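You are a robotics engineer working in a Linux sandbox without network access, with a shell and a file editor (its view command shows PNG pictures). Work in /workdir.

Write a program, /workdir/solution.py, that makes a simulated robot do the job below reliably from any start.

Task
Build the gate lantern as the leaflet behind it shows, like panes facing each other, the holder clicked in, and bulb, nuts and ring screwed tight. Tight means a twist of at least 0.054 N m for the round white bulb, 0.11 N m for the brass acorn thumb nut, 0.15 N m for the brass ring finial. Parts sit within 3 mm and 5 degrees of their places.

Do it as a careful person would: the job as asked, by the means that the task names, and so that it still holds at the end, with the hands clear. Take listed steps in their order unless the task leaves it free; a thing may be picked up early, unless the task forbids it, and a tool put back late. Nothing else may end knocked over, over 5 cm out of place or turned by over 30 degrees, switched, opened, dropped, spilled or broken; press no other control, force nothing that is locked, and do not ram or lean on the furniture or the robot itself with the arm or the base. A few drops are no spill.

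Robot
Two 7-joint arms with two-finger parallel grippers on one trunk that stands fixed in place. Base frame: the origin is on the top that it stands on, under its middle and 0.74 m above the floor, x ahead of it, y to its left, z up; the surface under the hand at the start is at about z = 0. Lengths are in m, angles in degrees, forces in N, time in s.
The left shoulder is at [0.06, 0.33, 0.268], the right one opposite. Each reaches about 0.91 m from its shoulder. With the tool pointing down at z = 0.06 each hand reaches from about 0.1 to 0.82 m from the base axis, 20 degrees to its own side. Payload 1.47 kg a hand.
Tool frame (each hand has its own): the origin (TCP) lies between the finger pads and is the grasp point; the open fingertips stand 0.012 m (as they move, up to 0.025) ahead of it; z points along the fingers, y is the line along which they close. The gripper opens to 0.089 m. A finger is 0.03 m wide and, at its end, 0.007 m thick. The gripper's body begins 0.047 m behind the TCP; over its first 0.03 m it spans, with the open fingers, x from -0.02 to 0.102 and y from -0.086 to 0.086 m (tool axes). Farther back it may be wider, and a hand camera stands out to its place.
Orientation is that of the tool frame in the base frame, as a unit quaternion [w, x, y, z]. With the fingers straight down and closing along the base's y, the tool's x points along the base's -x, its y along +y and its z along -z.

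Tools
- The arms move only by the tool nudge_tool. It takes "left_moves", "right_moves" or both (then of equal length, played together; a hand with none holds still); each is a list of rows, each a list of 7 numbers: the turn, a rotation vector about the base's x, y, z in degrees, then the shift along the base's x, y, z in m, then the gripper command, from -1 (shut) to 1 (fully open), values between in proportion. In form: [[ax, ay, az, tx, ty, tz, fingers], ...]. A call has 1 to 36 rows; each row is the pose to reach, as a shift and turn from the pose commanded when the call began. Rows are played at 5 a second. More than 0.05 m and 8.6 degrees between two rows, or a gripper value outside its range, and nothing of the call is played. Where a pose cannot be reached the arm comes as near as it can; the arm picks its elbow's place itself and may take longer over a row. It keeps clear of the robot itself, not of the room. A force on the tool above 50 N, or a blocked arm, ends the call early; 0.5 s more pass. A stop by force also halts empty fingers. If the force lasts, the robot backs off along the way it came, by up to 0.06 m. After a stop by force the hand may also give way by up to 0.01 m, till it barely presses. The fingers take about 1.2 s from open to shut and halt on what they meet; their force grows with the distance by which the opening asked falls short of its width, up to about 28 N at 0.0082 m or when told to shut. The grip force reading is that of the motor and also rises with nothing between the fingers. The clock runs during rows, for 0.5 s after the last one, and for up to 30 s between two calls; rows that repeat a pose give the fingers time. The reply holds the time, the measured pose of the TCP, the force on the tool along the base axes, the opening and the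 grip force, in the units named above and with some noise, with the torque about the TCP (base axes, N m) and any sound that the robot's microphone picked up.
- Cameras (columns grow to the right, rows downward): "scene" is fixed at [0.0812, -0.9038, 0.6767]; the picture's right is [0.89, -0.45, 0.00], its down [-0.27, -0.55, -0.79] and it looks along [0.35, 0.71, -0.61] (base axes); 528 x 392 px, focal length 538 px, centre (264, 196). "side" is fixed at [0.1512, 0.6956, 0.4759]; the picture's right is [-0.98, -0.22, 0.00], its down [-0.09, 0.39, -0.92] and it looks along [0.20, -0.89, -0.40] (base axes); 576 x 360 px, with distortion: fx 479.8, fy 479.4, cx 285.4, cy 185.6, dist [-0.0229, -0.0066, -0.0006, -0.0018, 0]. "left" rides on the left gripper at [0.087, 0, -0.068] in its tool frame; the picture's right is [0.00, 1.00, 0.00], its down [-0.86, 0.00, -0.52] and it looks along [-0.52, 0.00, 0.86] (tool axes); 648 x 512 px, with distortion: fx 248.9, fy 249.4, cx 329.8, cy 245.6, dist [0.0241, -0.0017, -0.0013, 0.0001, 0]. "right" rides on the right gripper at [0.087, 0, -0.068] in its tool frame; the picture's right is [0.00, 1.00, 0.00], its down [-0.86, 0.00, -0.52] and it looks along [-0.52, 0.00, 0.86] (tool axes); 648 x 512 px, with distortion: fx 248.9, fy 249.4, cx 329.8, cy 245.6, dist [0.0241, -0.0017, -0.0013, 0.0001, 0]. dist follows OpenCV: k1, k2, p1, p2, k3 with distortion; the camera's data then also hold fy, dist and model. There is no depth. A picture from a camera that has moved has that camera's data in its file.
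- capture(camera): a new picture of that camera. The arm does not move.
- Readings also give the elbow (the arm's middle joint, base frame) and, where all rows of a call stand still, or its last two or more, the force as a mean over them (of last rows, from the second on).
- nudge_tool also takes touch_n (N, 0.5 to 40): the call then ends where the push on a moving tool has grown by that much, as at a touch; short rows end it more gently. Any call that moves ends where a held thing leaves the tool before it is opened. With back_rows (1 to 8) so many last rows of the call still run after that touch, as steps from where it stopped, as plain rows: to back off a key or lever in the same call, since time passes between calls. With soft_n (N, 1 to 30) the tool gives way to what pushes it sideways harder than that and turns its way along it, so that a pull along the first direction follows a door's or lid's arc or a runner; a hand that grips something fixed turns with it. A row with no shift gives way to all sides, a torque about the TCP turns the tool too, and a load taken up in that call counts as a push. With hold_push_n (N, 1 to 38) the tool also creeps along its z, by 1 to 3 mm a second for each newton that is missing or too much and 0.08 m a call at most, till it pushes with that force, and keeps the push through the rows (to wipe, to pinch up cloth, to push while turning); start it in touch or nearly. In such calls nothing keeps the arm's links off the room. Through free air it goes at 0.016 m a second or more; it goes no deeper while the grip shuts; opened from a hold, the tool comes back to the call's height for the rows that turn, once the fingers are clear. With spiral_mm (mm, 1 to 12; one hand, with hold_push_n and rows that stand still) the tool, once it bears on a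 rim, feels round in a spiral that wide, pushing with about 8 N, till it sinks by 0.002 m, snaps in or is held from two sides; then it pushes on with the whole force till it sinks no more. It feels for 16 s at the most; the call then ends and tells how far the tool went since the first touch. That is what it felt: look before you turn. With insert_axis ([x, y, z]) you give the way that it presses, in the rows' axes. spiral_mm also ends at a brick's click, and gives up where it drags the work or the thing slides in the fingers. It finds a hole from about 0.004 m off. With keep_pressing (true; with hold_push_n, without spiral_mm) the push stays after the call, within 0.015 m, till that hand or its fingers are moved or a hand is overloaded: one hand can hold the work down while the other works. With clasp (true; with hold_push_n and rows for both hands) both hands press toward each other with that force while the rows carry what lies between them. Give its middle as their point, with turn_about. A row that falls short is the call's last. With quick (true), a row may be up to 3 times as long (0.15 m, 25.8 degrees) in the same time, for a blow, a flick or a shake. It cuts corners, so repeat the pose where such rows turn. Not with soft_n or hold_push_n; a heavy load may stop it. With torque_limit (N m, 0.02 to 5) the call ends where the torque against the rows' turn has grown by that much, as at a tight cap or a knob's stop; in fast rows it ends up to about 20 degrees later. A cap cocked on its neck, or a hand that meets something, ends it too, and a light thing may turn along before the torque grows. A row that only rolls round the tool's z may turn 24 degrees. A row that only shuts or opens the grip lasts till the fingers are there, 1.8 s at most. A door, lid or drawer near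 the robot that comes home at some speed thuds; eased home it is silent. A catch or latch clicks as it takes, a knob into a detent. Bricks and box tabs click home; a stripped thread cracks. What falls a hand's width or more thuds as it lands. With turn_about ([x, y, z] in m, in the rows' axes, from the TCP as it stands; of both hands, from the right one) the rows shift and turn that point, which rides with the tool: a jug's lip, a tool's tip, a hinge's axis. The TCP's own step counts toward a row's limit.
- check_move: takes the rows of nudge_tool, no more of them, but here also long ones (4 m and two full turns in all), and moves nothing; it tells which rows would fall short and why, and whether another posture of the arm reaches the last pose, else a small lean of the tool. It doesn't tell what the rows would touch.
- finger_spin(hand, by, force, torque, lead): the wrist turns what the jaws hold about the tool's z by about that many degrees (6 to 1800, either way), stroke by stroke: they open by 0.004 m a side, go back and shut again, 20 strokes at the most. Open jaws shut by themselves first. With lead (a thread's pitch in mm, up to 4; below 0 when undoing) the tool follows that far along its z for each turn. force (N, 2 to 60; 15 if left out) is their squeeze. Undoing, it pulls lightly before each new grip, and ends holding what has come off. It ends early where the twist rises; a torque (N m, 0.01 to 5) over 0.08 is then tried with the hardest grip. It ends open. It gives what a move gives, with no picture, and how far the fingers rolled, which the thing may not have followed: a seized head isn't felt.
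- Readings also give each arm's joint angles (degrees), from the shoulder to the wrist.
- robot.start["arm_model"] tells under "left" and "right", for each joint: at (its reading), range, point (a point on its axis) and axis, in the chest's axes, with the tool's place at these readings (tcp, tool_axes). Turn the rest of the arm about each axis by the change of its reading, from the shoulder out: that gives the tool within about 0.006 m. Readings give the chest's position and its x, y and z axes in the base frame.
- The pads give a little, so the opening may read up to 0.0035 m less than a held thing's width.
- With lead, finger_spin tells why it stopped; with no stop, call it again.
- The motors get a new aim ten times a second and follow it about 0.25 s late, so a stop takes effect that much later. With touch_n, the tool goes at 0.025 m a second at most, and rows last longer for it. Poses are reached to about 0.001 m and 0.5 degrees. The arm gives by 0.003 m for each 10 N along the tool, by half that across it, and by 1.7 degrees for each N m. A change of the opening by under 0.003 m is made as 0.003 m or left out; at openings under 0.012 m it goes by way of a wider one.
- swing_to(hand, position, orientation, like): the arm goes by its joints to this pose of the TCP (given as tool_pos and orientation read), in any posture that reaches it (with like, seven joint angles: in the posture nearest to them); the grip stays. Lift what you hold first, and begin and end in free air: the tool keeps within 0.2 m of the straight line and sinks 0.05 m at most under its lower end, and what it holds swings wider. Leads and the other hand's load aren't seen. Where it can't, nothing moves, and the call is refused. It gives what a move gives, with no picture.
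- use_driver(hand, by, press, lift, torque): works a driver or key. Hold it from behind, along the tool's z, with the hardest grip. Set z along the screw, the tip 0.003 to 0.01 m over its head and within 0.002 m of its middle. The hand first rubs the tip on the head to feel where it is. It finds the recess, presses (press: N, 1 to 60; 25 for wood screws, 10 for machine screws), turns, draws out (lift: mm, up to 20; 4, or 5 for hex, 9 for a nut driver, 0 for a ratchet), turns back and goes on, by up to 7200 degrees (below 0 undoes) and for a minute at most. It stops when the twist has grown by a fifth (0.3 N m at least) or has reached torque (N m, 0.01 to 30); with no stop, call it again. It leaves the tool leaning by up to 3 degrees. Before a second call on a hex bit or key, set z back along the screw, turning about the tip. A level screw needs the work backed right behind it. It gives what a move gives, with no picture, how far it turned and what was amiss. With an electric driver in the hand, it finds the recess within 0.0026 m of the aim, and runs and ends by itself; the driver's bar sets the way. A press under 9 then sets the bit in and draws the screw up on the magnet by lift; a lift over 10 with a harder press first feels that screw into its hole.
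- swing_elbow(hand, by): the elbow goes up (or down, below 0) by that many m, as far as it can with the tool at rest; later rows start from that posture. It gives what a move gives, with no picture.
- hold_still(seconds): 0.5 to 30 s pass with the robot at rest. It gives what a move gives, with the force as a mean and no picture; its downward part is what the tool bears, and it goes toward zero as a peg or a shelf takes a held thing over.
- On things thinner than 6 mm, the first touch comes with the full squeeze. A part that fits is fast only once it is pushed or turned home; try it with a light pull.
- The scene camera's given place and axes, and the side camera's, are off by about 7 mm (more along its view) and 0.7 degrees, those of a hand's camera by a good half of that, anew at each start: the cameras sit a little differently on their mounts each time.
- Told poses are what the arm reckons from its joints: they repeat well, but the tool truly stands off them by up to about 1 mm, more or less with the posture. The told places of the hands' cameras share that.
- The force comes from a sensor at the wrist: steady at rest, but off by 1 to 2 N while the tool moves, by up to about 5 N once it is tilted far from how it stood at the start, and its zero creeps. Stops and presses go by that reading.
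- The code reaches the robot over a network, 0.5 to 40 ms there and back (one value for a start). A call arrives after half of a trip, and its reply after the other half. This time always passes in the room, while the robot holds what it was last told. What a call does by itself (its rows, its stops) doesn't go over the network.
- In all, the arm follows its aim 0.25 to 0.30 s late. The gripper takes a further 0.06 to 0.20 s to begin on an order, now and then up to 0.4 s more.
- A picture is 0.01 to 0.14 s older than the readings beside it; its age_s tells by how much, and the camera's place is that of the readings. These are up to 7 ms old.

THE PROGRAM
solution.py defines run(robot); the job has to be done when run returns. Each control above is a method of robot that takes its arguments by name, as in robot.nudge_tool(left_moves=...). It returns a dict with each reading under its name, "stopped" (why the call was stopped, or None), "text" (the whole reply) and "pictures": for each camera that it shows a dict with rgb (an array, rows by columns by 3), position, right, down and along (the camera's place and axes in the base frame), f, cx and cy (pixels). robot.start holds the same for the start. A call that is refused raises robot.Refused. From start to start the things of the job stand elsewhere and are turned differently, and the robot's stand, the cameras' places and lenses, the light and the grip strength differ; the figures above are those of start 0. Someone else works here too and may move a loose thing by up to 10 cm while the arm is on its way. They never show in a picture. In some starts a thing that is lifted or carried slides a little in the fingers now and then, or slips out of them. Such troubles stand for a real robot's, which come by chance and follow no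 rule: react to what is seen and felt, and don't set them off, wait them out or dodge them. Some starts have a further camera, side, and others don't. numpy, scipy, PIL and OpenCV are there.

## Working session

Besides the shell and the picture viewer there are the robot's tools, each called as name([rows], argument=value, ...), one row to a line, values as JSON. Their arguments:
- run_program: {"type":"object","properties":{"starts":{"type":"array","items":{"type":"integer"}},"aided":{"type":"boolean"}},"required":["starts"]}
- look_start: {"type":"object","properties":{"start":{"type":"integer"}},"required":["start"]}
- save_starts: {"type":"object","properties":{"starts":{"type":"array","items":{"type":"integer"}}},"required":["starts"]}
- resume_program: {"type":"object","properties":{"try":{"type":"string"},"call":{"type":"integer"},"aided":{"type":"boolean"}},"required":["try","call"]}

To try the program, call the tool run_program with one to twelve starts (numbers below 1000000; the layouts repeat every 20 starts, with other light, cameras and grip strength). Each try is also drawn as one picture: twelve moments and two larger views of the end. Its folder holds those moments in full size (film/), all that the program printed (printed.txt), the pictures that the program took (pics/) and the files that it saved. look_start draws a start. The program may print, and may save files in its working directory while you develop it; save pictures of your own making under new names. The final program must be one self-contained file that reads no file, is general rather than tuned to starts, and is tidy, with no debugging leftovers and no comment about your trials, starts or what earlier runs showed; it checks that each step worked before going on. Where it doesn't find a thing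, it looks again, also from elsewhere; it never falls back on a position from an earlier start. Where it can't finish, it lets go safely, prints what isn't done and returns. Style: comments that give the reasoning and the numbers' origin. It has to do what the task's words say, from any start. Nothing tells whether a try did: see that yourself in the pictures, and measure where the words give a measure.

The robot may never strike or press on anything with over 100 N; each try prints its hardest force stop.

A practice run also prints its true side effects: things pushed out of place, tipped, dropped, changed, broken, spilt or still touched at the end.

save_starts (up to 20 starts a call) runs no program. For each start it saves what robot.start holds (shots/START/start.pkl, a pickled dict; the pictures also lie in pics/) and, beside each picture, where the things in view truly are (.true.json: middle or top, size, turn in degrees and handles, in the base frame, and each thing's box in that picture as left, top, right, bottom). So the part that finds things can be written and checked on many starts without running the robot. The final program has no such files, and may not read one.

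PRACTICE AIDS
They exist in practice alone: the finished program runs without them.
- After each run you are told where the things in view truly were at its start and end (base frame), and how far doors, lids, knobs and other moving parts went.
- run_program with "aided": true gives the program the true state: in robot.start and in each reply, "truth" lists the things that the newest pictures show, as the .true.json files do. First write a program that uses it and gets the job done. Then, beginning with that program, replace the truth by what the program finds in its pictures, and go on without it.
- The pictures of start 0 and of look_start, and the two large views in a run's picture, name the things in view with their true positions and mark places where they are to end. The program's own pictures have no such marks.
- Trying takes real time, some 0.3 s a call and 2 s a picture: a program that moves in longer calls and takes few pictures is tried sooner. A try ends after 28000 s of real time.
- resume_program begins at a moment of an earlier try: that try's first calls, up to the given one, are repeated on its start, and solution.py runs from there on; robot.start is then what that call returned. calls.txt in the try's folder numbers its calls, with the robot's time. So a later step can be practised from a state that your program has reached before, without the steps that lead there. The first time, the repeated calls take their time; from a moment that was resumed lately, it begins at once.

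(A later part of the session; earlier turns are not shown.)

```bash
cd /workdir; cat src/45_grips.py src/50_hand.py src/60_site.py
```

```text
# ---------------------------------------------------------------- where to take hold

ROOMY = 6 * MM      # more clearance than this makes no grip better

# The fingertips' height over the foot, the width held, the facings that come to the same, and the shift to the side.
ROUND, SQUARE = range(0, 360, 15), (0, 90, 180, 270)
HOLDS = {HOLDER: (27, 26, ROUND, 0), REFLECTOR: (30, 34, ROUND, 0), BULB: (45, 41, ROUND, 0), POST: (72, 18, SQUARE, 0),
         AMBER: (68, 3, (0, 180), 0), OPAL: (68, 3, (0, 180), 0), FRAME: (1.2, 25, SQUARE, 46.5),
         NUT: (2.5, 17, ROUND, 0), ROOF: (39, 26, ROUND, 0), DISC: (1.5, 48, ROUND, 0), RING: (21, 6.9, (90, 270), 0)}


class Grip:
    """A hold on a part: the tool's pose in the part's frame, the width between the pads, and how wide they come."""

    def __init__(self, tool, width, play=10 * MM, merit=0.0):
        self.tool, self.width, self.merit = tool, width, merit
        self.opening = min(max(width + play, 14 * MM), WIDEST)      # under 12 mm the fingers go by way of wider

    def reach(self, kind):
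        """How far the fingertips go past the part's nearest point."""
        return fingertip(self.opening) - apply(inv(self.tool), kind.skin)[:, 2].min()


def clearance(tool, grip, points):
    """The least distance from the points to the room that the gripper sweeps as it comes along its z and shuts."""
    p = (apply(inv(tool), points) / MM).astype(np.float32)
    p[:, 1] = np.abs(p[:, 1])
    p = p[(p[:, 0] > -70) & (p[:, 0] < 120) & (p[:, 1] < 105) & (p[:, 2] < 38)]
    both = np.array([gripper_boxes(grip.opening), gripper_boxes(grip.width)], np.float32)
    least = 12.0
    for low, high in zip(both[..., ::2].min(0), both[..., 1::2].max(0)):
        near = p[p[:, 2] < high[2] + least]
        if high[1] > 0 and len(near):
            gap = np.maximum(np.maximum(low * [1, 1, 0] - [0, 0, 1e3] - near, near - high), 0)
            least = min(least, np.sqrt((gap * gap).sum(1).min()))
    return least * MM


def fitting_grips(kind):
    """Holds with the tool along the part's axis, as it is to be put in."""
    tip, width, facings, aside = HOLDS[kind]
    for facing, side, play in itertools.product(facings, {aside, -aside}, (12, 7)):
        place = down(facing)[:, 1] * side * MM + Z * (tip * MM + fingertip(width * MM))
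        yield Grip(pose(place, down(facing)), width * MM, play * MM, (play - 12) * 0.3 * MM)


def passing_grips(thing):
    """Holds from above on a part that does not stand, for passing it to the other hand. The pads close across its
    axis and must meet it along a line, or it would swivel between them. Leaning the tool keeps a finger off what
    lies close by; with the camera towards the foot, the other hand has most room."""
    kind = thing.kind
    rolls = (0,) if kind in (POST, AMBER, OPAL) else (0, -12, 12, -24, 24)
    for flip, lean, roll in itertools.product((0, 180), (0, -15, 15, -30, 30), rolls):
        R = turn(Z, roll) @ thing.T[:3, :3].T @ down(heading(thing.T[:3, 2]) + flip) @ turn(Y, lean)
        for height, depth in itertools.product(np.arange(-9 * MM, kind.height / 2, 3 * MM), (2.5, 4.5, 7)):
            tip = pose(Z * height + R[:, 2] * depth * MM, R)
            x, y, ahead = apply(inv(tip), kind.skin).T / MM
            half = np.abs(y[(np.abs(x) < 16.5) & (ahead < 1.5)]).max(initial=0)
            met = kind.skin[(np.abs(x) < 14.5) & (ahead < -1) & (np.abs(y) > half - 0.5), 2]
            if len(met) and np.ptp(met) > 6 * MM:
                merit = 0.2 * min(np.ptp(met) / MM, 20) + 0.4 * depth - 0.04 * (abs(lean) + abs(roll)) + flip / 90
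                for play in (12, 7, 4):
                    yield Grip(backed(tip, fingertip(2 * half * MM)), 2 * half * MM, play * MM, (merit - 12 / play) * MM)


def taking_over(kind, first):
    """The holds with which a second hand can take a part from the first, and the room between the two hands,
    whichever of them comes or goes. With their pads crossed, each hand sets the part straight in one way."""
    for grip in fitting_grips(kind):
        if abs(grip.tool[:3, 1] @ first.tool[:3, 1]) < (0.6 if kind.period else 0.14):
            room = min(clearance(a.tool, a, apply(b.tool, gripper_points(b.width))) for a, b in ((grip, first), (first, grip)))
            if room > 3 * MM:
                yield grip, min(room, ROOMY)


# ---------------------------------------------------------------- one arm

class Trouble(Exception):
    """A step went wrong in a way that a fresh look and another attempt may mend."""


class Hand:
    """Rows count from the commanded pose, which is never told, so it is kept here as aim.
    Poses are those that the hand camera's place implies: they scatter less than the tool's readings."""

    def __init__(self, robot, name, hands):
        self.robot, self.name, self.hands = robot, name, hands
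        self.side = 1 if name == 'left' else -1
        self.shoulder = np.array(robot.start['arm_model'][name]['point'][0][:2]) + robot.start['chest position'][:2]
        self.mount, self.wood, self.bias = np.eye(4), None, np.zeros(3)
        self.read(robot.start)
        self.aim, self.command = self.T, WIDEST
        self.load = None

    def read(self, reply):
        w, x, y, z = reply[self.name + '_orientation']
        self.T = pose(reply[self.name + '_tool_pos'] + self.bias, Rotation.from_quat([x, y, z, w]).as_matrix())
        self.force = np.array(reply[self.name + '_wrist_force'])
        self.moment = np.array(reply[self.name + '_moment'])
        self.opening = reply[self.name + '_opening']
        self.joints = np.array(reply[self.name + '_joint angles'])

    def call(self, tool, **arguments):
        try:
            self.reply = getattr(self.robot, tool)(**arguments)
        except self.robot.Refused as refusal:
            raise Trouble(f'{tool} was refused: {refusal}')
        for hand in self.hands:
            hand.read(self.reply)
        return self.reply

    @property
    def p(self):
        return self.T[:3, 3]

    def roll(self, T):
        """The wrist's turn from the middle of its range, where the camera points away from the shoulder."""
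        return wrap(lean_and_facing(T[:3, :3])[1] - heading(T[:2, 3] - self.shoulder))

    def strain(self, T):
        """0 for an easy pose; over 1 near the end of the wrist's turn (150 degrees) or of the reach (0.69 m)."""
        wrist = T[:2, 3] - 0.2 * T[:2, 2]
        return max((self.roll(T) / 150) ** 4, (np.linalg.norm(wrist - self.shoulder) / 0.69) ** 16)

    def rows(self, poses):
        fingers = float(np.clip(2 * self.command / WIDEST - 1, -1, 1))
        return [[*map(float, rotvec(T[:3, :3] @ self.aim[:3, :3].T)), *map(float, T[:3, 3] - self.aim[:3, 3]), fingers]
                for T in poses]

    def play(self, poses, **options):
        """Run through the poses; returns why that stopped early, or None."""
        for k in range(0, len(poses), 36):
            part = poses[k:k + 36]
            reply = self.call('nudge_tool', **{self.name + '_moves': self.rows(part)}, **options)
            self.aim = self.T if reply['stopped'] else part[-1]
            self.check_load()
            if reply['stopped']:
                return reply['stopped']
        return None

    def check_load(self):
        load = self.load
        if load and self.opening < max(load.grip.width - 4.5 * MM, 0.4 * load.grip.width):
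            self.load = None
            raise Trouble(f'the {load.kind.name} slipped out of the fingers')

    def line(self, start, goal, step=0.045):
        """Poses from start to goal; the wrist turns the way that keeps it inside its range."""
        (lean0, _), (lean1, _) = lean_and_facing(start[:3, :3]), lean_and_facing(goal[:3, :3])
        p0, p1, roll0, roll1 = start[:3, 3], goal[:3, 3], self.roll(start), self.roll(goal)
        if abs(wrap(roll1 - roll0)) < 30:
            roll1 = roll0 + wrap(roll1 - roll0)
        azimuth0 = heading(p0[:2] - self.shoulder)
        spin = roll1 - roll0 + wrap(heading(p1[:2] - self.shoulder) - azimuth0)
        n = int(np.ceil(max(np.linalg.norm(p1 - p0) / step, (abs(spin) + np.linalg.norm(lean1 - lean0)) / 8, 1)))
        return [pose(p0 + s * (p1 - p0), turn(lean0 + s * (lean1 - lean0), 1) @ down(azimuth0 + roll0 + s * spin))
                for s in np.arange(1, n + 1) / n]

    def go(self, *goals, step=0.045):
        """Move through free air, and make sure that the hand got there. It lags, so corners are given twice."""
        poses = []
        for goal in goals:
            poses += poses[-1:] + self.line(poses[-1] if poses else self.aim, goal, step)
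        stop = self.play(poses)
        off = goals[-1] @ inv(self.T)
        if stop or np.linalg.norm(self.p - goals[-1][:3, 3]) > 4 * MM or np.linalg.norm(rotvec(off[:3, :3])) > 2:
            self.aim = self.T
            raise Trouble(f'the {self.name} hand did not get to {goals[-1][:3, 3].round(3)}: {stop}')

    def feel(self, *legs, touch=4.0):
        """Move by legs of (goal, step for each row) till something is touched; True if so."""
        poses = []
        for goal, step in legs:
            poses += self.line(poses[-1] if poses else self.aim, goal, step)
        return self.play(poses, touch_n=touch) is not None

    def press(self, line, most=30):
        """Push down along the vertical through a pose, some 3 N more at each step, till a catch is heard.
        The arm's give also carries the tool sideways and tips it, so each step takes that back."""
        zero, clicked = self.force[2], False
        for _ in range(20):
            error = (line[:3, 3] - self.p) * [1, 1, 0]
            self.play([pose(self.aim[:3, 3] + error - 2 * MM * Z, line[:3, :3] @ self.T[:3, :3].T @ self.aim[:3, :3])])
            if clicked or self.force[2] - zero > most:
                break
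            clicked = 'snap' in self.reply['text'] or 'click' in self.reply['text']
        self.play([raised(line, self.p[2] - line[2, 3])] * 2)

    def fingers(self, opening):
        self.command = opening
        self.play([self.aim])

    def squeeze(self, width):
        """The fingers give their whole force when asked for 9 mm less than the width."""
        self.fingers(width - 9 * MM if width > 22 * MM else 0)

    def look(self):
        view = View(self.robot.capture(camera=self.name)['pictures'][self.name], self.mount, self.opening)
        view.wood = self.wood
        self.bias = self.bias + view.tool[:3, 3] - self.p
        self.aim = self.T = view.tool
        return view


# ---------------------------------------------------------------- what stands where

class Seat:
    """A part's place on the base (mm). At entry above it the part first meets its guide; at caught it is on it.
    window is how far off it may be there and still go on; centre names a part with play that it sits on."""

    def __init__(self, kind, x, y, z, entry, caught, yaw=0, window=(1, 1), centre=None):
        self.kind, self.T, self.centre = kind, pose(np.array([x, y, z]) * MM, turn(Z, yaw)), centre
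        self.entry, self.caught, self.window = entry * MM, caught * MM, np.array(window) * MM


CORNERS = [(ROD, ROD), (ROD, -ROD), (-ROD, -ROD), (-ROD, ROD)]
FRAME_TOP = DECK + 95 + 6
# In the leaflet's order.
SEATS = [Seat(HOLDER, 0, 0, DECK, 14, 10.5),
         Seat(REFLECTOR, 0, 0, DECK, 45, 8, window=(1.5, 1.5)),
         Seat(BULB, 0, 0, DECK + 27, 18, 11),
         *(Seat(POST, x, y, DECK, 110, 105) for x, y in CORNERS),
         *(Seat(AMBER, 0, y, DECK + 6, 89, 85, 0, (0.9, 0.55)) for y in (ROD, -ROD)),
         *(Seat(OPAL, x, 0, DECK + 6, 89, 85, 90, (0.9, 0.55)) for x in (ROD, -ROD)),
         Seat(FRAME, 0, 0, FRAME_TOP - 6, 15, 11),
         *(Seat(NUT, x, y, FRAME_TOP, 9, 6.4, window=(0.7, 0.7)) for x, y in CORNERS),
         Seat(ROOF, 0, 0, FRAME_TOP - 9, 9, 4, window=(1.5, 1.5), centre=FRAME),
         Seat(DISC, 0, 0, FRAME_TOP + 43, 17, 12, centre=ROOF),
         Seat(RING, 0, 0, FRAME_TOP + 53, 7, 5.5, window=(0.7, 0.7), centre=ROOF)]
# Each thread's pitch, and the twist to stop at: 1.4 times what the task calls tight.
THREADS = {BULB: (2.7 * MM, 0.076), NUT: (0.8 * MM, 0.154), RING: (0.8 * MM, 0.21)}

# Large and plain things come first: their footprints are then barred to the others.
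SEARCH_ORDER = (FRAME, ROOF, POST, DISC, AMBER, BULB, OPAL, HOLDER, REFLECTOR, RING, NUT)
# What carries a part at the start stays behind: a rack, two blocks, a peg.
CARRIERS = {AMBER: box(-32, 32, -9, 9, 0, 22), OPAL: box(-32, 32, -9, 9, 0, 22),
            POST: lathe([(2, 0), (2, 35), (0, 35)], 8), FRAME: lathe([(57, -16), (57, -6), (36, -6), (36, -16)], 4),
            DISC: lathe([(3, -10), (3, 14), (0, 14)]) + lathe([(14, -10), (14, 0), (0, 0)])}


class Site:
    def __init__(self, survey, base):
        self.filled, self.loose = {}, []
        self.board, self.half = survey.board()
        self.lantern = Thing(BASE, base.T)
        # The leaflet leans back from 15 mm behind the board, 0.56 m for each m of height.
        z, y = np.meshgrid(np.arange(0, 0.27, 0.008), np.arange(-self.half[1], self.half[1], 0.008))
        self.fixtures = apply(self.board, np.c_[self.half[0] + 0.015 + 0.56 * z.ravel(), y.ravel(), z.ravel() - BOARD])
        self.survey = survey
        self.plugs = survey.vote('vivid', 6 * MM) > 0.4

    def beyond_board(self, points):
        """How far each point lies outside the board's edges, across its depth and its length."""
        return np.abs(apply(inv(self.board), points)[..., :2]) - self.half

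    def ground(self, near):
        """Points on what lies flat round a place: the bare top, the board, and leads' plugs, as high as the board."""
        close = np.abs(self.survey.grid - near[:2]).max(2) < 55 * MM
        points = np.c_[self.survey.grid[close], np.zeros(close.sum())]
        pins = ndimage.binary_dilation(self.plugs, iterations=4)       # bare metal, 8 mm long and 8 mm up
        points[:, 2] = np.where((self.beyond_board(points).max(1) < 1 * MM) | self.plugs[close], BOARD, pins[close] * 8 * MM)
        return points

    def obstacles(self, near, but=None):
        points = np.concatenate([self.fixtures, self.lantern.skin] + [t.skin for t in self.loose if t is not but])
        return points[np.linalg.norm(points[:, :2] - near[:2], axis=1) < 0.22]

    @property
    def top(self):
        return self.lantern.skin[:, 2].max()

    def wanted(self, kind):
        return sum(seat.kind is kind and seat not in self.filled for seat in SEATS)

    def take_stock(self, survey):
        """Find all parts that are not yet built in: on the board if they are there, else anywhere but the leaflet."""
        flat = np.dstack([survey.grid, np.zeros(survey.grid.shape[:2])])
        leaflet = apply(inv(self.board), flat)[..., 0] > self.half[0] + 15 * MM
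        off_board = self.beyond_board(flat).max(-1)
        self.loose = []
        for kind in SEARCH_ORDER:
            for barred in (off_board > (50 * MM if kind is RING else 0), False):
                missing = self.wanted(kind) - sum(thing.kind is kind for thing in self.loose)
                if missing:
                    self.loose += survey.find(kind, missing, [self.lantern] + self.loose, leaflet | barred)

    def note_carriers(self):
        stands = self.survey.find(STAND, 1, [self.lantern] + [t for t in self.loose if t.kind is not BULB])
        self.fixtures = np.concatenate([self.fixtures] + [stand.skin for stand in stands]
                                       + [apply(t.T, CARRIERS[t.kind].skin()) for t in self.loose if t.kind in CARRIERS])

    def free_spot(self, kind, near):
        """The nearest place on the board where a part can be stood with room for the fingers."""
        places = patch(200, 10) + [*near[:2], BOARD]
        places = places[self.beyond_board(places).max(1) < -kind.radius - 10 * MM]
        room = cKDTree(np.concatenate([self.fixtures, self.lantern.skin] + [t.skin for t in self.loose])[:, :2]).query(places[:, :2])[0]
        return places[(np.minimum(room, kind.radius + 0.035) - 0.05 * np.linalg.norm(places - near, axis=1)).argmax()]

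    def place(self, seat):
        """The seat's pose on the base, shifted with the part that it sits on."""
        return shifted(seat.T, sum((T[:3, 3] * [1, 1, 0] for other, T in self.filled.items() if other.kind is seat.centre), 0))

    def fill(self, seat, T):
        """Add the part, at this pose on the base, to the lantern's model."""
        self.filled[seat] = T
        self.lantern = Thing(self.lantern.kind.joined(seat.kind, T), self.lantern.T)
```

```bash
cd /workdir; cat src/70_builder.py
```

```text
# ---------------------------------------------------------------- the work

STROKE = 145       # the wrist turns this far to either side while screwing; its joint ends at 175 degrees


class Load:
    """A part in a hand: its pose in the tool's frame, and the pose in which it can be put back."""

    def __init__(self, kind, grip, home):
        self.kind, self.grip, self.T, self.home = kind, grip, inv(grip.tool), home


class Builder:
    def __init__(self, robot):
        self.hands = []
        self.hands += [Hand(robot, name, self.hands) for name in ('right', 'left')]
        self.site, self.misses = None, []

    def other(self, hand):
        return self.hands[hand is self.hands[0]]

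    # ---- getting about

    def travel(self, hand, goal):
        """Back along the tool, over everything on the board, and in along the tool."""
        top = self.site.top if self.site else BOARD + ROD_TOP * MM
        points = gripper_points(0.03)
        if hand.load:
            points = np.r_[points, apply(hand.load.T, hand.load.kind.skin)]
        level = top + max(-(points @ T[2, :3]).min() for T in (hand.aim, goal)) + 25 * MM
        hand.go(*[backed(T, (T[2, 3] - level) / T[2, 2]) if T[2, 2] < -0.8 else raised(T, level - T[2, 3])
                  for T in (hand.aim, goal) if T[2, 3] < level - 2 * MM], goal)

    def park(self, hand):
        rest = pose([0.3, 0.47 * hand.side, 0.3], down(0))
        if np.linalg.norm(hand.p - rest[:3, 3]) > 0.02:
            self.travel(hand, rest)

    # ---- looking

    def overview(self, hand):
        """Pictures of this hand's half of the work top; the camera looks down and back under the hand."""
        self.park(self.other(hand))
        hand.command, views = WIDEST, []
        for x, y, facing in ((0.4, 0.4, 0), (0.25, 0.28, -90), (0.4, 0.22, 0), (0.45, 0.12, -90), (0.4, 0.02, 0)):
            self.travel(hand, pose([x, y * hand.side, 0.26], down(facing * hand.side)))
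            views.append(hand.look())
        return views

    def get_bearings(self):
        """Look over the work top, find the base, learn from it how the cameras sit, then find the parts."""
        views, base = [], None
        for hand in self.hands:
            own = self.overview(hand)
            hand.wood = wood_colour(own)
            for view in own:
                view.wood = hand.wood
            base = base or next(iter(Survey(own).find(BASE)), None)
            if not base:
                raise Trouble('the base is not in sight')
            azimuth = heading(base.T[:2, 3] - hand.shoulder)
            for roll in (-135, -45, 45, 135):
                hand.go(pose([*base.T[:2, 3], 0.19], down(azimuth + roll)))
                own.append(hand.look())
            hand.mount, error = calibrate(own[-4:], base)
            print(hand.name, 'mount', (hand.mount[:3, 3] / MM).round(2), rotvec(hand.mount[:3, :3]).round(2), error)
            for view in own:
                view.remount(hand.mount)
            base = refine(base, own[-4:], 10)
            views += own
        self.site = Site(Survey(views), Thing(BASE, moved(base.T, np.r_[0, 0, 0, 0, 0, wrap(heading(base.T[:3, 0]), 90) - heading(base.T[:3, 0])], base.T)))
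        self.site.take_stock(self.site.survey)
        self.site.note_carriers()

    def sight_lantern(self, view, blockers=()):
        """The base is loose, and each arm errs in its own way: so it is found anew in the picture at hand."""
        lantern = self.site.lantern
        shifts = patch(3, 0.75)
        T = pose([*lantern.T[:2, 3], BOARD], turn(Z, heading(lantern.T[:3, 0])))
        T = shifted(T, shifts[likeness(lantern.kind.mesh, T, [view], shifts, blockers).argmax()])
        T = fit(lantern.kind.mesh, T, [view], raised(T, 0.06), (2, 2, 0.4, 0.06, 0.06, 1.5), blockers, reaches=(3, 2, 1.5, 1.5))
        merit = likeness(lantern.kind.mesh, T, [view], blockers=blockers)[0]
        print('  lantern', (T[:3, 3] / MM).round(2), rotvec(T[:3, :3]).round(2), round(merit, 2))
        if merit < LIKE:
            raise Trouble('the base is not where it was')
        lantern.T = T

    def sight_load(self, hand, view):
        """Between the pads a part can slide, and turn about the line along which they close."""
        load = hand.load
        spread = (1, 0.3, 0.4, 0.3, 0.7, 0.5 if load.kind.period else 0.01)
        T = fit(load.kind.mesh, view.tool @ load.T, [view], view.tool @ pose(Z * 0.015), spread, held_in=view)
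        merit = likeness(load.kind.mesh, T, [view], held_in=view)[0]
        change = inv(view.tool) @ T @ inv(load.T)
        print('  load', ((inv(view.tool) @ T - load.T)[:3, 3] / MM).round(2), rotvec(change[:3, :3]).round(2), round(merit, 2))
        load.T = inv(view.tool) @ T

    # ---- taking a part

    def choose(self, thing):
        """The hand and grip with the most room round the fingers and the easiest pose. The hand on the part's side
        of the lantern has the first choice, and a hand that is already in place keeps to its plan."""
        around, ground = self.site.obstacles(thing.middle, but=thing), self.site.ground(thing.middle)
        own = self.hands[int(thing.middle[1] > self.site.lantern.T[1, 3])]
        options = []
        for grip in fitting_grips(thing.kind) if thing.upright else passing_grips(thing):
            tool = thing.T @ grip.tool
            below = min(clearance(tool, grip, ground), 3 * MM)
            room = below and min(clearance(tool, grip, around), ROOMY)
            for hand in self.hands:
                if min(below, room) > 0.5 * MM and hand.strain(tool) < 1:
                    ready = np.linalg.norm(hand.p - tool[:3, 3]) < 0.1 and apart(hand.T, tool) < 6
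                    ease = 3 * (hand is own) + 1.5 * ready - 4 * hand.strain(tool) - 3 * self.missed(tool)
                    options.append((room + 1.5 * below + grip.merit + ease * MM, hand, grip, room, below))
        for score, hand, grip, room, below in sorted(options, key=lambda option: -option[0]):
            if thing.upright or any(taking_over(thing.kind, grip)):
                print('  grip', hand.name, round(room / MM, 1), round(below / MM, 1), round(hand.roll(thing.T @ grip.tool)), round((grip.opening - grip.width) / MM), (grip.tool[:3, 3] / MM).round(1), (thing.T @ grip.tool)[:3, 2].round(2), grip.tool[:3, 0].round(2))
                return hand, grip
        raise Trouble(f'there is no way to take hold of the {thing.kind.name}')

    def missed(self, tool):
        """How often a grasp like this one has come to nothing."""
        return sum(np.linalg.norm(T[:3, 3] - tool[:3, 3]) < 4 * MM and apart(T, tool) < 10 for T in self.misses)

    def close_in(self, thing):
        """Hover over the part and find it anew from there; returns the hand and grip, planned on that picture."""
        kind, looked = thing.kind, []
        for _ in range(4):
            hand, grip = self.choose(thing)
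            hover = backed(thing.T @ grip.tool, grip.reach(kind) + 12 * MM)
            if hand in looked and apart(hand.T, hover) < 20 and np.linalg.norm(hand.p - hover[:3, 3]) < 25 * MM:
                return hand, grip
            self.park(self.other(hand))
            wider = Grip(grip.tool, grip.opening, min(0.02, max(0.06 - grip.opening, 0)))      # for a free view
            roomy = clearance(hover, wider, self.site.obstacles(thing.middle, but=thing)) > 4 * MM
            hand.command = wider.opening if roomy else grip.opening
            self.travel(hand, hover)
            seen = refine(thing, [hand.look()], 5, (-4, -2, 0, 2, 4) if kind.period or not thing.upright else (0,))
            print('  seen', ((seen.T - thing.T)[:3, 3] / MM).round(1), rotvec(seen.T[:3, :3] @ thing.T[:3, :3].T).round(1), round(seen.merit, 2))
            if seen.merit < LIKE:
                raise Trouble(f'the {kind.name} is not where it was')
            thing.T, looked = seen.T, [hand]
        raise Trouble(f'the pictures of the {kind.name} disagree')

    def pick(self, thing):
        hand, grip = self.close_in(thing)
        goal = thing.T @ grip.tool
        hover = backed(goal, grip.reach(thing.kind) + 10 * MM)
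        hand.command = grip.opening
        hand.go(hover, hover)
        self.misses.append(goal)
        if hand.feel((goal, 5 * MM)):
            raise Trouble(f'the fingers met something by the {thing.kind.name}')
        self.close_on(hand, Load(thing.kind, grip, thing.T))
        self.misses.pop()
        self.site.loose.remove(thing)
        hand.go(raised(hand.aim, 0.03), step=0.008)
        return hand

    def close_on(self, hand, load, slack=1.5 * MM):
        hand.squeeze(load.grip.width)
        if not max(load.grip.width - 4 * MM, 1 * MM) < hand.opening < load.grip.width + slack:
            raise Trouble(f'the fingers did not close on the {load.kind.name}')
        hand.load = load

    def vantage(self, hand, point, facing):
        """Go as low over a point as there is room for, and take a picture."""
        T, fingers = pose(point + 0.05 * Z, down(facing)), Grip(np.eye(4), 0.04)
        while clearance(T, fingers, self.site.obstacles(point)) < 9 * MM:
            T = raised(T, 5 * MM)
        self.park(self.other(hand))
        hand.command = fingers.opening
        self.travel(hand, T)
        return hand.look()

    def tell_ends(self, holder):
        """A lying holder's ends are alike but for their bores: the bulb's is 1.1 mm wider in radius than the stub's."""
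        end_for_end = pose(Z * HOLDER.height, turn(Y, 180))
        lead = 0
        for aside in (0, 30, -30):
            for _ in range(2):
                facing = heading(-holder.T[:3, 2]) + aside
                hand = min(self.hands, key=lambda hand: hand.strain(pose(holder.middle, down(facing))))
                view = self.vantage(hand, holder.middle, facing)
                seen = refine(holder, [view], 5, (-4, -2, 0, 2, 4))
                print('  mouth', mouth(view, seen.T), seen.merit)
                if seen.merit < LIKE:
                    raise Trouble('the lamp holder is not where it was')
                holder.T, lead = seen.T @ end_for_end, mouth(view, seen.T) - lead
            if abs(lead) > 0.6:
                break
        if lead < 0:
            holder.T = holder.T @ end_for_end

    def fetch(self, kind):
        """Returns the hand that holds a part of this kind the way that it is to be put in."""
        things = [thing for thing in self.site.loose if thing.kind is kind]
        if not things:
            raise Trouble(f'no {kind.name} is in sight')
        thing = max(things, key=lambda thing: min(thing.merit, 0.5) - 0.1 * thing.middle[0])
        if kind is HOLDER and not thing.upright:
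            self.tell_ends(thing)
        hand = self.pick(thing)
        return hand if thing.upright else self.hand_over(hand)

    def hand_over(self, giver):
        """The two tools meet in an upright V, each from its own side."""
        taker, load = self.other(giver), giver.load
        kind = load.kind
        ways = load.grip.tool[:3, 2], -Z
        across, under = unit(ways[0] - ways[1]), unit(ways[0] + ways[1])
        R = np.array([-giver.side * Y, -Z, giver.side * X]).T @ np.array([across, under, np.cross(across, under)])
        place = pose([0.36, 0, self.site.top + 0.11], R)
        self.travel(giver, place @ load.grip.tool)
        self.sight_load(giver, giver.look())
        grip = max(taking_over(kind, load.grip), key=lambda o: o[1] + o[0].merit - 4 * MM * taker.strain(place @ o[0].tool))[0]
        over = grip.reach(kind) + 12 * MM
        taker.command = min(grip.opening + 0.02, 0.06)
        taker.go(backed(place @ grip.tool, over + 0.08), backed(place @ grip.tool, over))
        view, fingers = taker.look(), [gripper_mesh(giver.opening).at(giver.T)]
        T, shifts = giver.T @ load.T, patch(4, 1) @ place[:3, :3].T
        T = shifted(T, shifts[likeness(kind.mesh, T, [view], shifts, fingers).argmax()])
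        T = fit(kind.mesh, T, [view], giver.T @ pose(Z * 0.015), (1.5, 1.5, 1.5, 5 if kind.period else 0.5, 5, 0.5), fingers)
        print('  offered', ((T - giver.T @ load.T)[:3, 3] / MM).round(1), rotvec(giver.T[:3, :3].T @ T[:3, :3] @ load.T[:3, :3].T).round(1), likeness(kind.mesh, T, [view], blockers=fingers))
        taker.command = grip.opening
        taker.go(backed(T @ grip.tool, over), backed(T @ grip.tool, over))
        if taker.feel((T @ grip.tool, 5 * MM)):
            raise Trouble(f'the fingers met something by the {kind.name}')
        self.close_on(taker, Load(kind, grip, None), slack=4 * MM)      # the part may sit askew till the giver lets go
        giver.load = None
        giver.fingers(load.grip.opening)
        giver.go(backed(giver.aim, 0.03), step=0.01)
        giver.go(backed(giver.aim, 0.07))
        self.park(giver)
        return taker

    # ---- putting it in

    def facing_for(self, hand, seat):
        """The seat's pose, turned in one of the ways that come to the same, with room for the gripper.
        A thread begins with the wrist wound back as far as it goes."""
        load, points = hand.load, self.site.obstacles(self.site.lantern.T[:3, 3])
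        options = []
        for yaw in range(0, 360, 5 if load.kind in THREADS else load.kind.period or 15):
            T = self.site.place(seat) @ pose(R=turn(Z, yaw))
            tool = self.site.lantern.T @ T @ inv(load.T)
            if load.kind in THREADS:
                options.append((-abs(hand.roll(tool) - STROKE), T))
            else:
                options.append((min(clearance(tool, load.grip, points), ROOMY) - 4 * MM * hand.strain(tool), T))
        print('  place score', round(max(o[0] for o in options) / MM, 1))
        return max(options, key=lambda option: option[0])[1]

    def line_up(self, hand, seat):
        """Bring the part just over its guide; returns its place on the base and the tool's pose with it seated."""
        place = self.facing_for(hand, seat)
        clear = (25 if seat.kind in (AMBER, OPAL) else 12) * MM
        self.travel(hand, raised(self.site.lantern.T @ place @ inv(hand.load.T), seat.entry + clear))
        for _ in range(3):
            view = hand.look()
            self.sight_load(hand, view)
            self.sight_lantern(view, [hand.load.kind.mesh.at(view.tool @ hand.load.T)])
            goal = self.site.lantern.T @ place @ inv(hand.load.T)
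            error = np.linalg.norm(goal[:2, 3] - hand.p[:2])
            hand.go(raised(goal, seat.entry + 5 * MM), step=0.01)
            if error < 1.5 * MM:
                break
        return place, goal

    def peck(self, hand, seat, goal):
        """Peck for the way onto the guide; returns the seated pose, shifted to the line that went in.
        Sliding about under pressure would drag and twist the loose parts, so the hand lifts between tries.
        Each miss makes the places round it less likely, and the next try goes to the likeliest left."""
        places = patch(4, 0.25)
        gap = (places[:, None] - places)[..., :2] / seat.window
        catches = np.exp(-(gap * gap).sum(2) ** 2)
        belief = (1 + ((places[:, :2] / (1.6 * MM, 1 * MM)) ** 2).sum(1)) ** -2
        for attempt in range(20):
            line = shifted(goal, goal[:3, :3] @ places[(catches @ belief).argmax()])
            if attempt:
                hand.go(raised(hand.aim, 3 * MM), raised(line, hand.aim[2, 3] + 3 * MM - line[2, 3]))
            hand.feel((raised(line, seat.caught - 3 * MM), 1 * MM if seat.entry - seat.caught < 0.01 else 2.5 * MM), touch=3)
            here = goal[:3, :3].T @ (hand.p - goal[:3, 3]) * [1, 1, 0]
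            print('  peck', (here[:2] / MM).round(1), 'short', round((hand.p[2] - goal[2, 3]) / MM, 1), 'entry', seat.entry / MM)
            if hand.p[2] - goal[2, 3] < seat.caught:
                return shifted(goal, goal[:3, :3] @ here)
            belief *= 1 - 0.85 * catches[np.linalg.norm(places - here, axis=1).argmin()]
        raise Trouble(f'the {seat.kind.name} found no way in')

    def slide_home(self, hand, line):
        """Along the guide till the part stops, easing off sideways where it binds."""
        short = hand.p[2] - line[2, 3]
        for _ in range(4):
            legs = [(raised(line, 8 * MM), 5 * MM)] if short > 12 * MM else []
            hand.feel(*legs, (raised(line, -6 * MM), 1.5 * MM), touch=6)
            before, short = short, hand.p[2] - line[2, 3]
            print('  short', round(short / MM, 1), hand.force, hand.moment, ((hand.p - line[:3, 3]) / MM).round(1))
            if short < 1.5 * MM or before - short < 0.7 * MM:
                break
            line = shifted(line, hand.force * [1, 1, 0] * 0.15 * MM)        # the arm gives 0.15 mm for each N

    def screw_down(self, hand, seat, place, line):
        """Turn the part down its thread, stroke by stroke, till it takes the twist asked for.
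        The hand stops some 0.3 s late, so it turns slowly where the seat may be near."""
        load, (pitch, twist) = hand.load, THREADS[seat.kind]
        hand.feel((raised(line, -2 * MM), 1 * MM), touch=3)
        height = hand.p[2] - line[2, 3]
        axis = pose((self.site.lantern.T @ place)[:3, 3])

        def stroke(angle, step, push):
            angles = np.arange(step, angle + 0.1, step)
            facing = heading(hand.T[:3, 0])
            stop = hand.play([raised(axis @ pose(R=turn(Z, -a)) @ inv(axis) @ hand.aim, -push - pitch * a / 360) for a in angles], torque_limit=twist)
            turned = (facing - heading(hand.T[:3, 0]) + 20) % 360 - 20
            print('  stroke', round(turned), round((hand.p[2] - line[2, 3]) / MM, 1), round(height / MM, 1), hand.moment, bool(stop))
            return turned, stop

        turned, stop = stroke(hand.roll(hand.T) + STROKE, 8, 1.5 * MM)
        for _ in range(16):
            height -= pitch * turned / 360
            back = STROKE - hand.roll(hand.T)
            if back > 2 * STROKE - 40:
                self.regrip(hand, load, raised(axis, max(height, 0)), back - back % (load.kind.period or 1))
            turned, stop = stroke(hand.roll(hand.T) + STROKE, 12 if height > 1.2 * pitch + 0.7 * MM else 6, 0)
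            if stop and height < 2.5 * MM + pitch * turned / 360:
                return
        raise Trouble(f'the {load.kind.name} does not come tight')

    def regrip(self, hand, load, foot, back):
        """Open, roll the wrist back on the thread's axis and take hold again. Rows that only roll may be 24 degrees."""
        hand.load, hand.command = None, (2 * RING.radius if load.kind is RING else load.grip.width) + 9 * MM
        T = pose(foot[:3, 3] + Z * load.grip.tool[2, 3], down(heading(hand.T[:3, 0])))
        angles = np.linspace(0, back, int(back / 23.5) + 2)
        if hand.play([raised(hand.aim, 0)] + [T @ pose(R=turn(Z, -a)) for a in angles]):
            raise Trouble(f'the fingers met something by the {load.kind.name}')
        self.close_on(hand, load, slack=3 * MM)

    def let_go(self, hand):
        opening, hand.load = hand.load.grip.opening, None
        hand.fingers(opening)
        hand.go(raised(hand.aim, 0.03), step=0.01)

    def confirm(self, hand, seat, place):
        """See that the part is in its place, and add it to the lantern's model as it sits there."""
        kind, lantern = seat.kind, self.site.lantern
        hand.fingers(max(hand.command, 0.05))
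        view = hand.look()
        self.sight_lantern(view, [kind.mesh.at(lantern.T @ place)])
        T = lantern.T @ place
        T = fit(kind.mesh, T, [view], T, (1, 1, 0.7, 0.2, 0.2, 2 if kind.period else 0.01), [lantern.mesh], reaches=(3, 2, 1.5, 1.5))
        merit = likeness(kind.mesh, T, [view], blockers=[lantern.mesh])[0]
        seen = inv(lantern.T) @ T
        print('  CONFIRM', kind.name, ((seen - seat.T)[:3, 3] / MM).round(1), round(apart(seen, place), 1), round(merit, 2))
        self.site.fill(seat, pose([*seen[:2, 3], place[2, 3]], turn(Z, heading(seen[:3, 0]))))

    def fit_part(self, seat):
        hand = self.fetch(seat.kind)
        place, goal = self.line_up(hand, seat)
        line = self.peck(hand, seat, goal)
        if seat.kind in THREADS:
            self.screw_down(hand, seat, place, line)
        else:
            self.slide_home(hand, line)
            if seat.kind is HOLDER:
                hand.press(line)
            if hand.p[2] - line[2, 3] > 2.5 * MM:
                raise Trouble(f'the {seat.kind.name} does not go home')
        place = place @ pose(R=turn(Z, heading(hand.T[:3, 0]) - heading(goal[:3, 0])))
        self.let_go(hand)
        self.confirm(hand, seat, place)

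    # ---- when something goes wrong

    def put_back(self, hand):
        load = hand.load
        home = load.home
        if home is None or load.kind in (POST, DISC) and Thing(load.kind, home).upright:
            near = hand.p if home is None else home[:3, 3]
            home = pose(self.site.free_spot(load.kind, near), turn(Z, heading((down(0) @ load.T[:3, :3])[:, 0])))
        goal = home @ inv(load.T)
        hand.go(raised(hand.aim, 0.02), step=0.005)
        self.travel(hand, raised(goal, 0.035))
        hand.feel((raised(goal, -8 * MM), 2 * MM))
        self.let_go(hand)

    def clear_hands(self):
        """Empty hands back off first: one may be round the part that the other holds."""
        for hand in sorted(self.hands, key=lambda hand: hand.load is not None):
            hand.aim = hand.T
            if hand.load:
                self.put_back(hand)
            elif hand.p[2] < 0.29:
                hand.fingers(min(max(hand.command, hand.opening + 8 * MM, 14 * MM), WIDEST))
                hand.go(backed(hand.aim, 0.03), step=0.01)
            self.park(hand)

    def look_again(self):
        views = [view for hand in self.hands for view in self.overview(hand)]
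        self.site.take_stock(Survey(views))

    def persist(self, step, *arguments):
        """Try a step; after trouble, clear the hands, see how things stand now, and try again."""
        for attempt in range(5):
            try:
                if attempt:
                    self.clear_hands()
                    if self.site:
                        self.look_again()
                return step(*arguments)
            except Trouble as trouble:
                print(f'Trouble: {trouble}.')
        raise Trouble('five attempts at one step failed')


def run(robot):
    builder = Builder(robot)
    try:
        builder.persist(builder.get_bearings)
        for seat in SEATS:
            builder.persist(builder.fit_part, seat)
        print('The lantern is built.')
    except Trouble as trouble:
        done = builder.site.filled if builder.site else ()
        print(f'Giving up, as {trouble}. Not fitted:', ', '.join(seat.kind.name for seat in SEATS if seat not in done))
    try:
        builder.clear_hands()
    except Trouble as trouble:
        print(f'The hands could not be cleared: {trouble}.')
```

```bash
cd /workdir; cat dev/harness.py dev/r2.py dev/build.py dev/lib.py; sed -n '/STATE 16_466/,/STATE 16_504/p' runs/023_start9/printed.txt | cut -c1-260
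```

```text
import pickle, os, time, traceback, sys
class Proxy:
    def __init__(s,robot,n=0): s.r=robot; s.start=robot.start; s.Refused=robot.Refused; s.n=n; s.verbose=True
    def __getattr__(s,name):
        if name.startswith('__'): raise AttributeError(name)
        def f(**kw):
            s.n+=1
            rep=getattr(s.r,name)(**kw)
            if name=='capture': print(f'   [{s.n}] capture {kw["camera"]}'); return rep
            if name=='check_move': print(f'   [{s.n}] check',rep['text'][:300].replace('\n',' ')); return rep
            h=kw.get('hand') or ('left' if 'left_moves' in kw else 'right')
            opts={k:v for k,v in kw.items() if not k.endswith('moves') and k!='hand'}
            rows=kw.get(h+'_moves'); known=('time','left_','right_','chest')
            extra=' '.join(l for l in rep['text'].split('\n') if l.strip() and not l.startswith(known) and 'joints allow' not in l)
            extra=extra.replace("the force on the tool changed by as much as was asked; the commanded pose now lies on the row's line, as far along as the tool got",'TOUCH').replace(' (left hand)','').replace(' (right hand)','')
            print(f'   [{s.n}] t={rep["time"]:.1f} {name[:5]} {h[0]} {len(rows) if rows else ""} {opts or ""} p={(np.array(rep[h+"_tool_pos"])*1000).round(1).tolist()} F={rep[h+"_wrist_force"]} Mz={rep[h+"_moment"][2]} w={rep[h+"_opening"]*1000:.1f}/{rep[h+"_grasp_force"]} {extra[:400]}')
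            return rep
        return f
KINDS={k.name:k for k in list(globals().values()) if isinstance(k,Kind)}
def save_state(b,robot,tag):
    s=b.site
    st=dict(n=robot.n,hands=[dict(mount=h.mount,wood=h.wood,bias=h.bias,aim=h.aim,command=h.command,load=h.load and (h.load.kind.name,h.load.grip.__dict__,h.load.T,h.load.home)) for h in b.hands],
      site=dict(board=s.board,half=s.half,fixtures=s.fixtures.astype(np.float32),plugs=np.packbits(s.plugs),shape=s.plugs.shape,T=s.lantern.T,loose=[(t.kind.name,t.T) for t in s.loose],filled=[(SEATS.index(q),T) for q,T in s.filled.items()]))
    pickle.dump(st,open(f'state_{tag}.pkl','wb')); print(f'STATE {tag} at call {robot.n}')
def load_state(b,st):
    for h,d in zip(b.hands,st['hands']):
        h.mount,h.wood,h.bias,h.aim,h.command=d['mount'],d['wood'],d['bias'],d['aim'],d['command']; h.read(h.robot.start)
        if d['load']:
            g=Grip(np.eye(4),0.01); g.__dict__.update(d['load'][1]); h.load=Load(KINDS[d['load'][0]],g,(d['load']+(None,))[3]); h.load.T=d['load'][2]
    d=st['site']; s=b.site=Site.__new__(Site); s.board,s.half,s.fixtures=d['board'],d['half'],d['fixtures']
    s.plugs=np.unpackbits(d['plugs'])[:d['shape'][0]*d['shape'][1]].reshape(d['shape'])>0; s.survey=Survey([])
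    s.lantern=Thing(BASE,d['T']); s.filled={}; s.loose=[Thing(KINDS[k],T) for k,T in d['loose']]
    for i,T in d['filled']: s.fill(SEATS[i],T)
_look=Hand.look
def look(self):
    aim,p=self.aim,self.p; v=_look(self)
    if 0: print('      cam-aim',((v.tool-aim)[:3,3]*1000).round(2),rotvec(v.tool[:3,:3]@aim[:3,:3].T).round(2),'bias',(self.bias*1000).round(2))
    LOOKS.append(dict(n=self.robot.n,hand=self.name,mount=self.mount,opening=self.opening,wood=self.wood,load=self.load and (self.load.kind.name,self.load.T)))
    pickle.dump(LOOKS,open('looks.pkl','wb'))
    return v
Hand.look=look; LOOKS=[]
def begin(robot):
    robot=Proxy(robot,STATE['n'] if STATE else 0); b=Builder(robot)
    if STATE: load_state(b,STATE)
    return robot,b

def instrument(b,robot):
    _fit,_fetch=b.fit_part,b.fetch
    def fit_part(seat):
        i=SEATS.index(seat); save_state(b,robot,f'{i}_{robot.n}'); print('== SEAT',i,seat.kind.name); return _fit(seat)
    b.fit_part=fit_part
_run=run
def run(robot):
    robot,b=begin(robot); instrument(b,robot)
    def yaws(hand):
        r=robot.capture(camera=hand.name); print('TRUTH',[(t['name'][:12],t['centre'],t['yaw']) for t in r.get('truth',[]) if t['centre'][2]>0.1 and ('nut' in t['name'] or 'ring' in t['name'] or 'roof' in t['name'] or 'disc' in t['name'])])
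    b.site.loose=[t for t in b.site.loose if t.kind is not ROOF]+[Thing(ROOF,pose([0.47,-0.22,0.012]))]
    _let=b.let_go
    def ladder(hand):
        load=hand.load
        if load.kind in THREADS:
            axis=pose(hand.p*[1,1,0]+Z*(hand.T@load.T)[2,3])
            for lim,step in ((0.12,2),(0.16,2),(0.16,4),(0.2,4),(0.25,4),(0.32,4)):
                back=STROKE-hand.roll(hand.T); b.regrip(hand,load,axis,back-back%(load.kind.period or 1)); yaws(hand)
                r0=hand.roll(hand.T); stop=hand.play([hand.aim@pose(R=turn(Z,step*i)) for i in range(1,13)],torque_limit=lim); print('LADDER',lim,step,round(r0-hand.roll(hand.T),1),hand.moment,stop)
        _let(hand); yaws(hand)
    b.let_go=ladder
    b.persist(b.fit_part,SEATS[13]); b.let_go=_let
    for i in (15,16,17): b.persist(b.fit_part,SEATS[i])
    b.let_go=ladder
    b.persist(b.fit_part,SEATS[18])
"""build.py [dev_run.py [state.pkl]]"""
import glob,sys,base64,zlib
src=''.join(open(f).read() for f in sorted(glob.glob('/workdir/src/*.py')))
if len(sys.argv)>1:
    src+='\n\n'+open('/workdir/dev/harness.py').read()
    if len(sys.argv)>2: src+='\nimport base64,zlib\nSTATE=pickle.loads(zlib.decompress(base64.b64decode(%r)))\n'%base64.b64encode(zlib.compress(open(sys.argv[2],'rb').read()))
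    else: src+='\nSTATE=None\n'
    src+=open(sys.argv[1]).read()
open('/workdir/solution.py','w').write(src)
compile(src,'solution.py','exec')
import glob,pickle,json
import numpy as np, cv2
def load(upto='99'):
    ns={}
    src=''.join(open(f).read() for f in sorted(glob.glob('/workdir/src/*.py')) if f.split('/')[-1][:2]<=upto)
    exec(compile(src,'/workdir/solution.py','exec'),ns); return ns
def overlay(view,items,scale=4,crop=None,pad=12,size=None):
    """items: list of meshes (world)"""
    pts=[]
    for m in items:
        P=view.outline(m,[o for o in items if o is not m],spacing=1.5)[0]
        pts.append(view.project(P))
    allp=np.concatenate(pts)
    h,w=view.smooth.shape[:2]
    if crop is None:
        if len(allp)==0: crop=(0,0,w,h)
        else: crop=(max(0,int(allp[:,0].min())-pad),max(0,int(allp[:,1].min())-pad),min(w,int(allp[:,0].max())+pad),min(h,int(allp[:,1].max())+pad))
    x0,y0,x1,y1=crop
    if size: scale=size/max(x1-x0,y1-y0)
    im=np.clip(255*(view.smooth[y0:y1,x0:x1,::-1]/255)**0.75,0,255).astype(np.uint8)
    im=cv2.resize(im,None,fx=scale,fy=scale,interpolation=cv2.INTER_CUBIC)
    for uv in allp:
        u,v=(uv-[x0,y0]+0.5)*scale-0.5
        cv2.circle(im,(int(round(u*16)),int(round(v*16))),12,(0,0,255) ,-1,cv2.LINE_AA,4)
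    if size:
        out=np.zeros((size,size,3),np.uint8); out[:im.shape[0],:im.shape[1]]=im[:size,:size]; im=out
    return im
def grid(ims,cols):
    h=max(i.shape[0] for i in ims); w=max(i.shape[1] for i in ims)
    rows=(len(ims)+cols-1)//cols
    out=np.zeros((rows*h,cols*w,3),np.uint8)
    for k,i in enumerate(ims): out[k//cols*h:k//cols*h+i.shape[0],k%cols*w:k%cols*w+i.shape[1]]=i
    return out
def run_views(ns,run):
    """call number -> View for a run folder"""
    import os
    L=pickle.load(open(f'/workdir/runs/{run}/looks.pkl','rb'))
    fs=sorted((f for f in glob.glob(f'/workdir/runs/{run}/pics/*.json') if not os.path.basename(f).startswith('000') and 'true' not in f and ('left' in f or 'right' in f)),key=lambda f:int(os.path.basename(f).split('_')[0]))
    fs=fs[-len(L):] if len(fs)>len(L) else fs
    out={}; final={l['hand']:l for l in L}
    for l,f in zip(L,fs):
        pic=json.load(open(f)); pic['rgb']=cv2.imread(f[:-5]+'.png')[...,::-1]
        v=ns['View'](pic,final[l['hand']]['mount'],l['opening']); v.wood=final[l['hand']]['wood']; v.load=l['load']; v.hand=l['hand']; v.raw=pic['rgb']; out[l['n']]=v
    return out
def crop(v,P,half=0.04,size=400,gamma=0.7):
    c=v.project(P); r=half*249/max((np.linalg.inv(v.T)@np.r_[P,1])[2],0.04)
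    A=np.float32([[size/(2*r),0,-(c[0]-r)*size/(2*r)],[0,size/(2*r),-(c[1]-r)*size/(2*r)]])
    im=cv2.warpAffine(np.ascontiguousarray(v.raw),A,(size,size),flags=cv2.INTER_CUBIC)
    return (255*(im[...,::-1]/255)**gamma).astype(np.uint8).copy(),A
def crop_over(v,P,meshes=(),half=0.04,size=400,held=False,blockers=()):
    im,A=crop(v,P,half,size)
    for m in meshes:
        for uv in v.project(v.outline(m,[o for o in meshes if o is not m]+list(blockers),held,spacing=1.5)[0]):
            u,w=A@np.r_[uv,1]; cv2.circle(im,(int(round(u*16)),int(round(w*16))),12,(0,0,255),-1,cv2.LINE_AA,4)
    return im
STATE 16_466 at call 466
== SEAT 16 roof
  grip right 6.0 3.0 -15 12 [ 0.   0.  63.8] [ 0.  0. -1.] [1. 0. 0.]
   [467] t=1169.0 nudge r 11  p=[470.2, -220.3, 117.0] F=[-0.2, 0.8, 0.2] Mz=0.01 w=58.1/0.1 
   [468] capture right
  seen [-0.1  0.9 -0. ] [ 0.  0. -0.] 0.67
  grip right 6.0 3.0 -15 12 [ 0.   0.  63.8] [-0.  0. -1.] [1. 0. 0.]
   [469] t=1170.3 nudge r 3  p=[469.2, -219.9, 115.2] F=[-0.1, 0.6, 0.3] Mz=0.0 w=38.1/0.1 
   [470] t=1172.4 nudge r 8 {'touch_n': 4.0} p=[469.5, -219.9, 76.0] F=[-0.1, 0.5, 0.3] Mz=0.0 w=38.1/0.1 
   [471] t=1173.6 nudge r 1  p=[469.5, -219.9, 76.0] F=[-0.3, 0.4, 0.5] Mz=0.02 w=25.5/20.7 
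   [472] t=1174.9 nudge r 4  p=[469.9, -219.4, 106.3] F=[0.0, 0.8, -1.5] Mz=-0.01 w=25.5/19.9 
  place score 6.0
   [473] t=1177.7 nudge r 11  p=[348.7, -55.3, 207.2] F=[-0.2, 0.5, -1.4] Mz=0.01 w=25.5/20.6 
   [474] capture right
  load [0.23 0.27 0.15] [-0.1  -0.19  0.07] 0.63
  lantern [349.33 -54.93  11.68] [-0.02 -0.   -0.72] 0.68
   [475] t=1179.2 nudge r 1  p=[349.5, -55.2, 199.7] F=[-0.2, 0.6, -1.4] Mz=0.01 w=25.5/20.5 
   [476] t=1182.6 nudge r 14 {'touch_n': 3} p=[349.7, -55.2, 189.2] F=[-0.1, 0.4, -1.1] Mz=0.01 w=25.5/20.8 stopped in row 14: TOUCH
  peck [0.7 0. ] short 3.3 entry 9.0
   [477] t=1183.8 nudge r 7 {'touch_n': 6} p=[349.9, -54.9, 189.1] F=[-0.1, 0.8, -0.8] Mz=0.01 w=25.5/20.1 stopped in row 3: TOUCH
  short 3.2 [-0.1  0.8 -0.8] [-0.05 -0.01  0.01] [0.2 0.3 3.2]
Trouble: the roof does not go home.
   [478] t=1185.1 nudge r 4  p=[349.2, -55.4, 208.7] F=[-0.3, 0.6, -1.5] Mz=-0.01 w=25.5/20.4 
   [479] t=1187.8 nudge r 11  p=[469.3, -220.1, 111.2] F=[-0.2, 0.6, -1.4] Mz=0.0 w=25.5/20.0 
   [480] t=1192.4 nudge r 22 {'touch_n': 4.0} p=[469.5, -219.2, 76.0] F=[0.0, 0.7, 0.1] Mz=0.0 w=25.5/20.0 stopped in row 20: TOUCH
   [481] t=1193.6 nudge r 1  p=[469.5, -219.2, 75.9] F=[0.0, 0.4, 0.2] Mz=0.0 w=38.1/0.0 
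   [482] t=1194.7 nudge r 3  p=[469.7, -219.6, 106.4] F=[-0.3, 0.5, -0.1] Mz=0.01 w=38.1/0.1 
   [483] t=1198.4 nudge r 12  p=[300.7, -470.1, 299.9] F=[-0.1, 0.6, 0.1] Mz=0.0 w=38.1/0.0 
   [484] t=1200.4 nudge r 3  p=[399.9, -400.4, 261.0] F=[-0.2, 0.5, 0.2] Mz=-0.01 w=88.9/0.1 
   [485] capture right
   [486] t=1204.1 nudge r 12  p=[250.8, -280.1, 259.3] F=[-0.2, 0.5, 0.1] Mz=0.01 w=88.9/0.0 
   [487] capture right
   [488] t=1207.1 nudge r 12  p=[399.7, -220.5, 260.0] F=[-0.3, 0.5, 0.0] Mz=0.0 w=88.9/0.0 
   [489] capture right
   [490] t=1210.0 nudge r 12  p=[450.4, -121.0, 260.7] F=[-0.3, 0.3, 0.5] Mz=-0.01 w=88.9/0.1 
   [491] capture right
   [492] t=1213.1 nudge r 12  p=[399.5, -19.3, 260.1] F=[-0.1, 0.5, 0.2] Mz=0.0 w=88.9/0.1 
   [493] capture right
   [494] t=1215.9 nudge r 11  p=[298.9, -470.9, 300.0] F=[-0.2, 0.6, 0.4] Mz=0.0 w=88.9/0.0 
   [495] t=1217.8 nudge l 3  p=[399.3, 400.3, 260.7] F=[0.7, 0.2, 0.4] Mz=-0.03 w=88.9/0.0 
   [496] capture left
   [497] t=1221.5 nudge l 12  p=[250.4, 281.2, 260.9] F=[0.7, 0.1, 0.5] Mz=-0.03 w=88.9/0.1 
   [498] capture left
   [499] t=1224.7 nudge l 12  p=[400.3, 220.0, 260.9] F=[0.6, 0.0, 0.3] Mz=-0.03 w=88.9/0.1 
   [500] capture left
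   [501] t=1227.7 nudge l 12  p=[449.5, 121.3, 260.5] F=[0.8, -0.2, 0.5] Mz=-0.04 w=88.9/0.1 
   [502] capture left
   [503] t=1230.7 nudge l 12  p=[400.1, 20.6, 259.9] F=[0.9, 0.4, 0.4] Mz=-0.02 w=88.9/0.0 
   [504] capture left
STATE 16_504 at call 504
```

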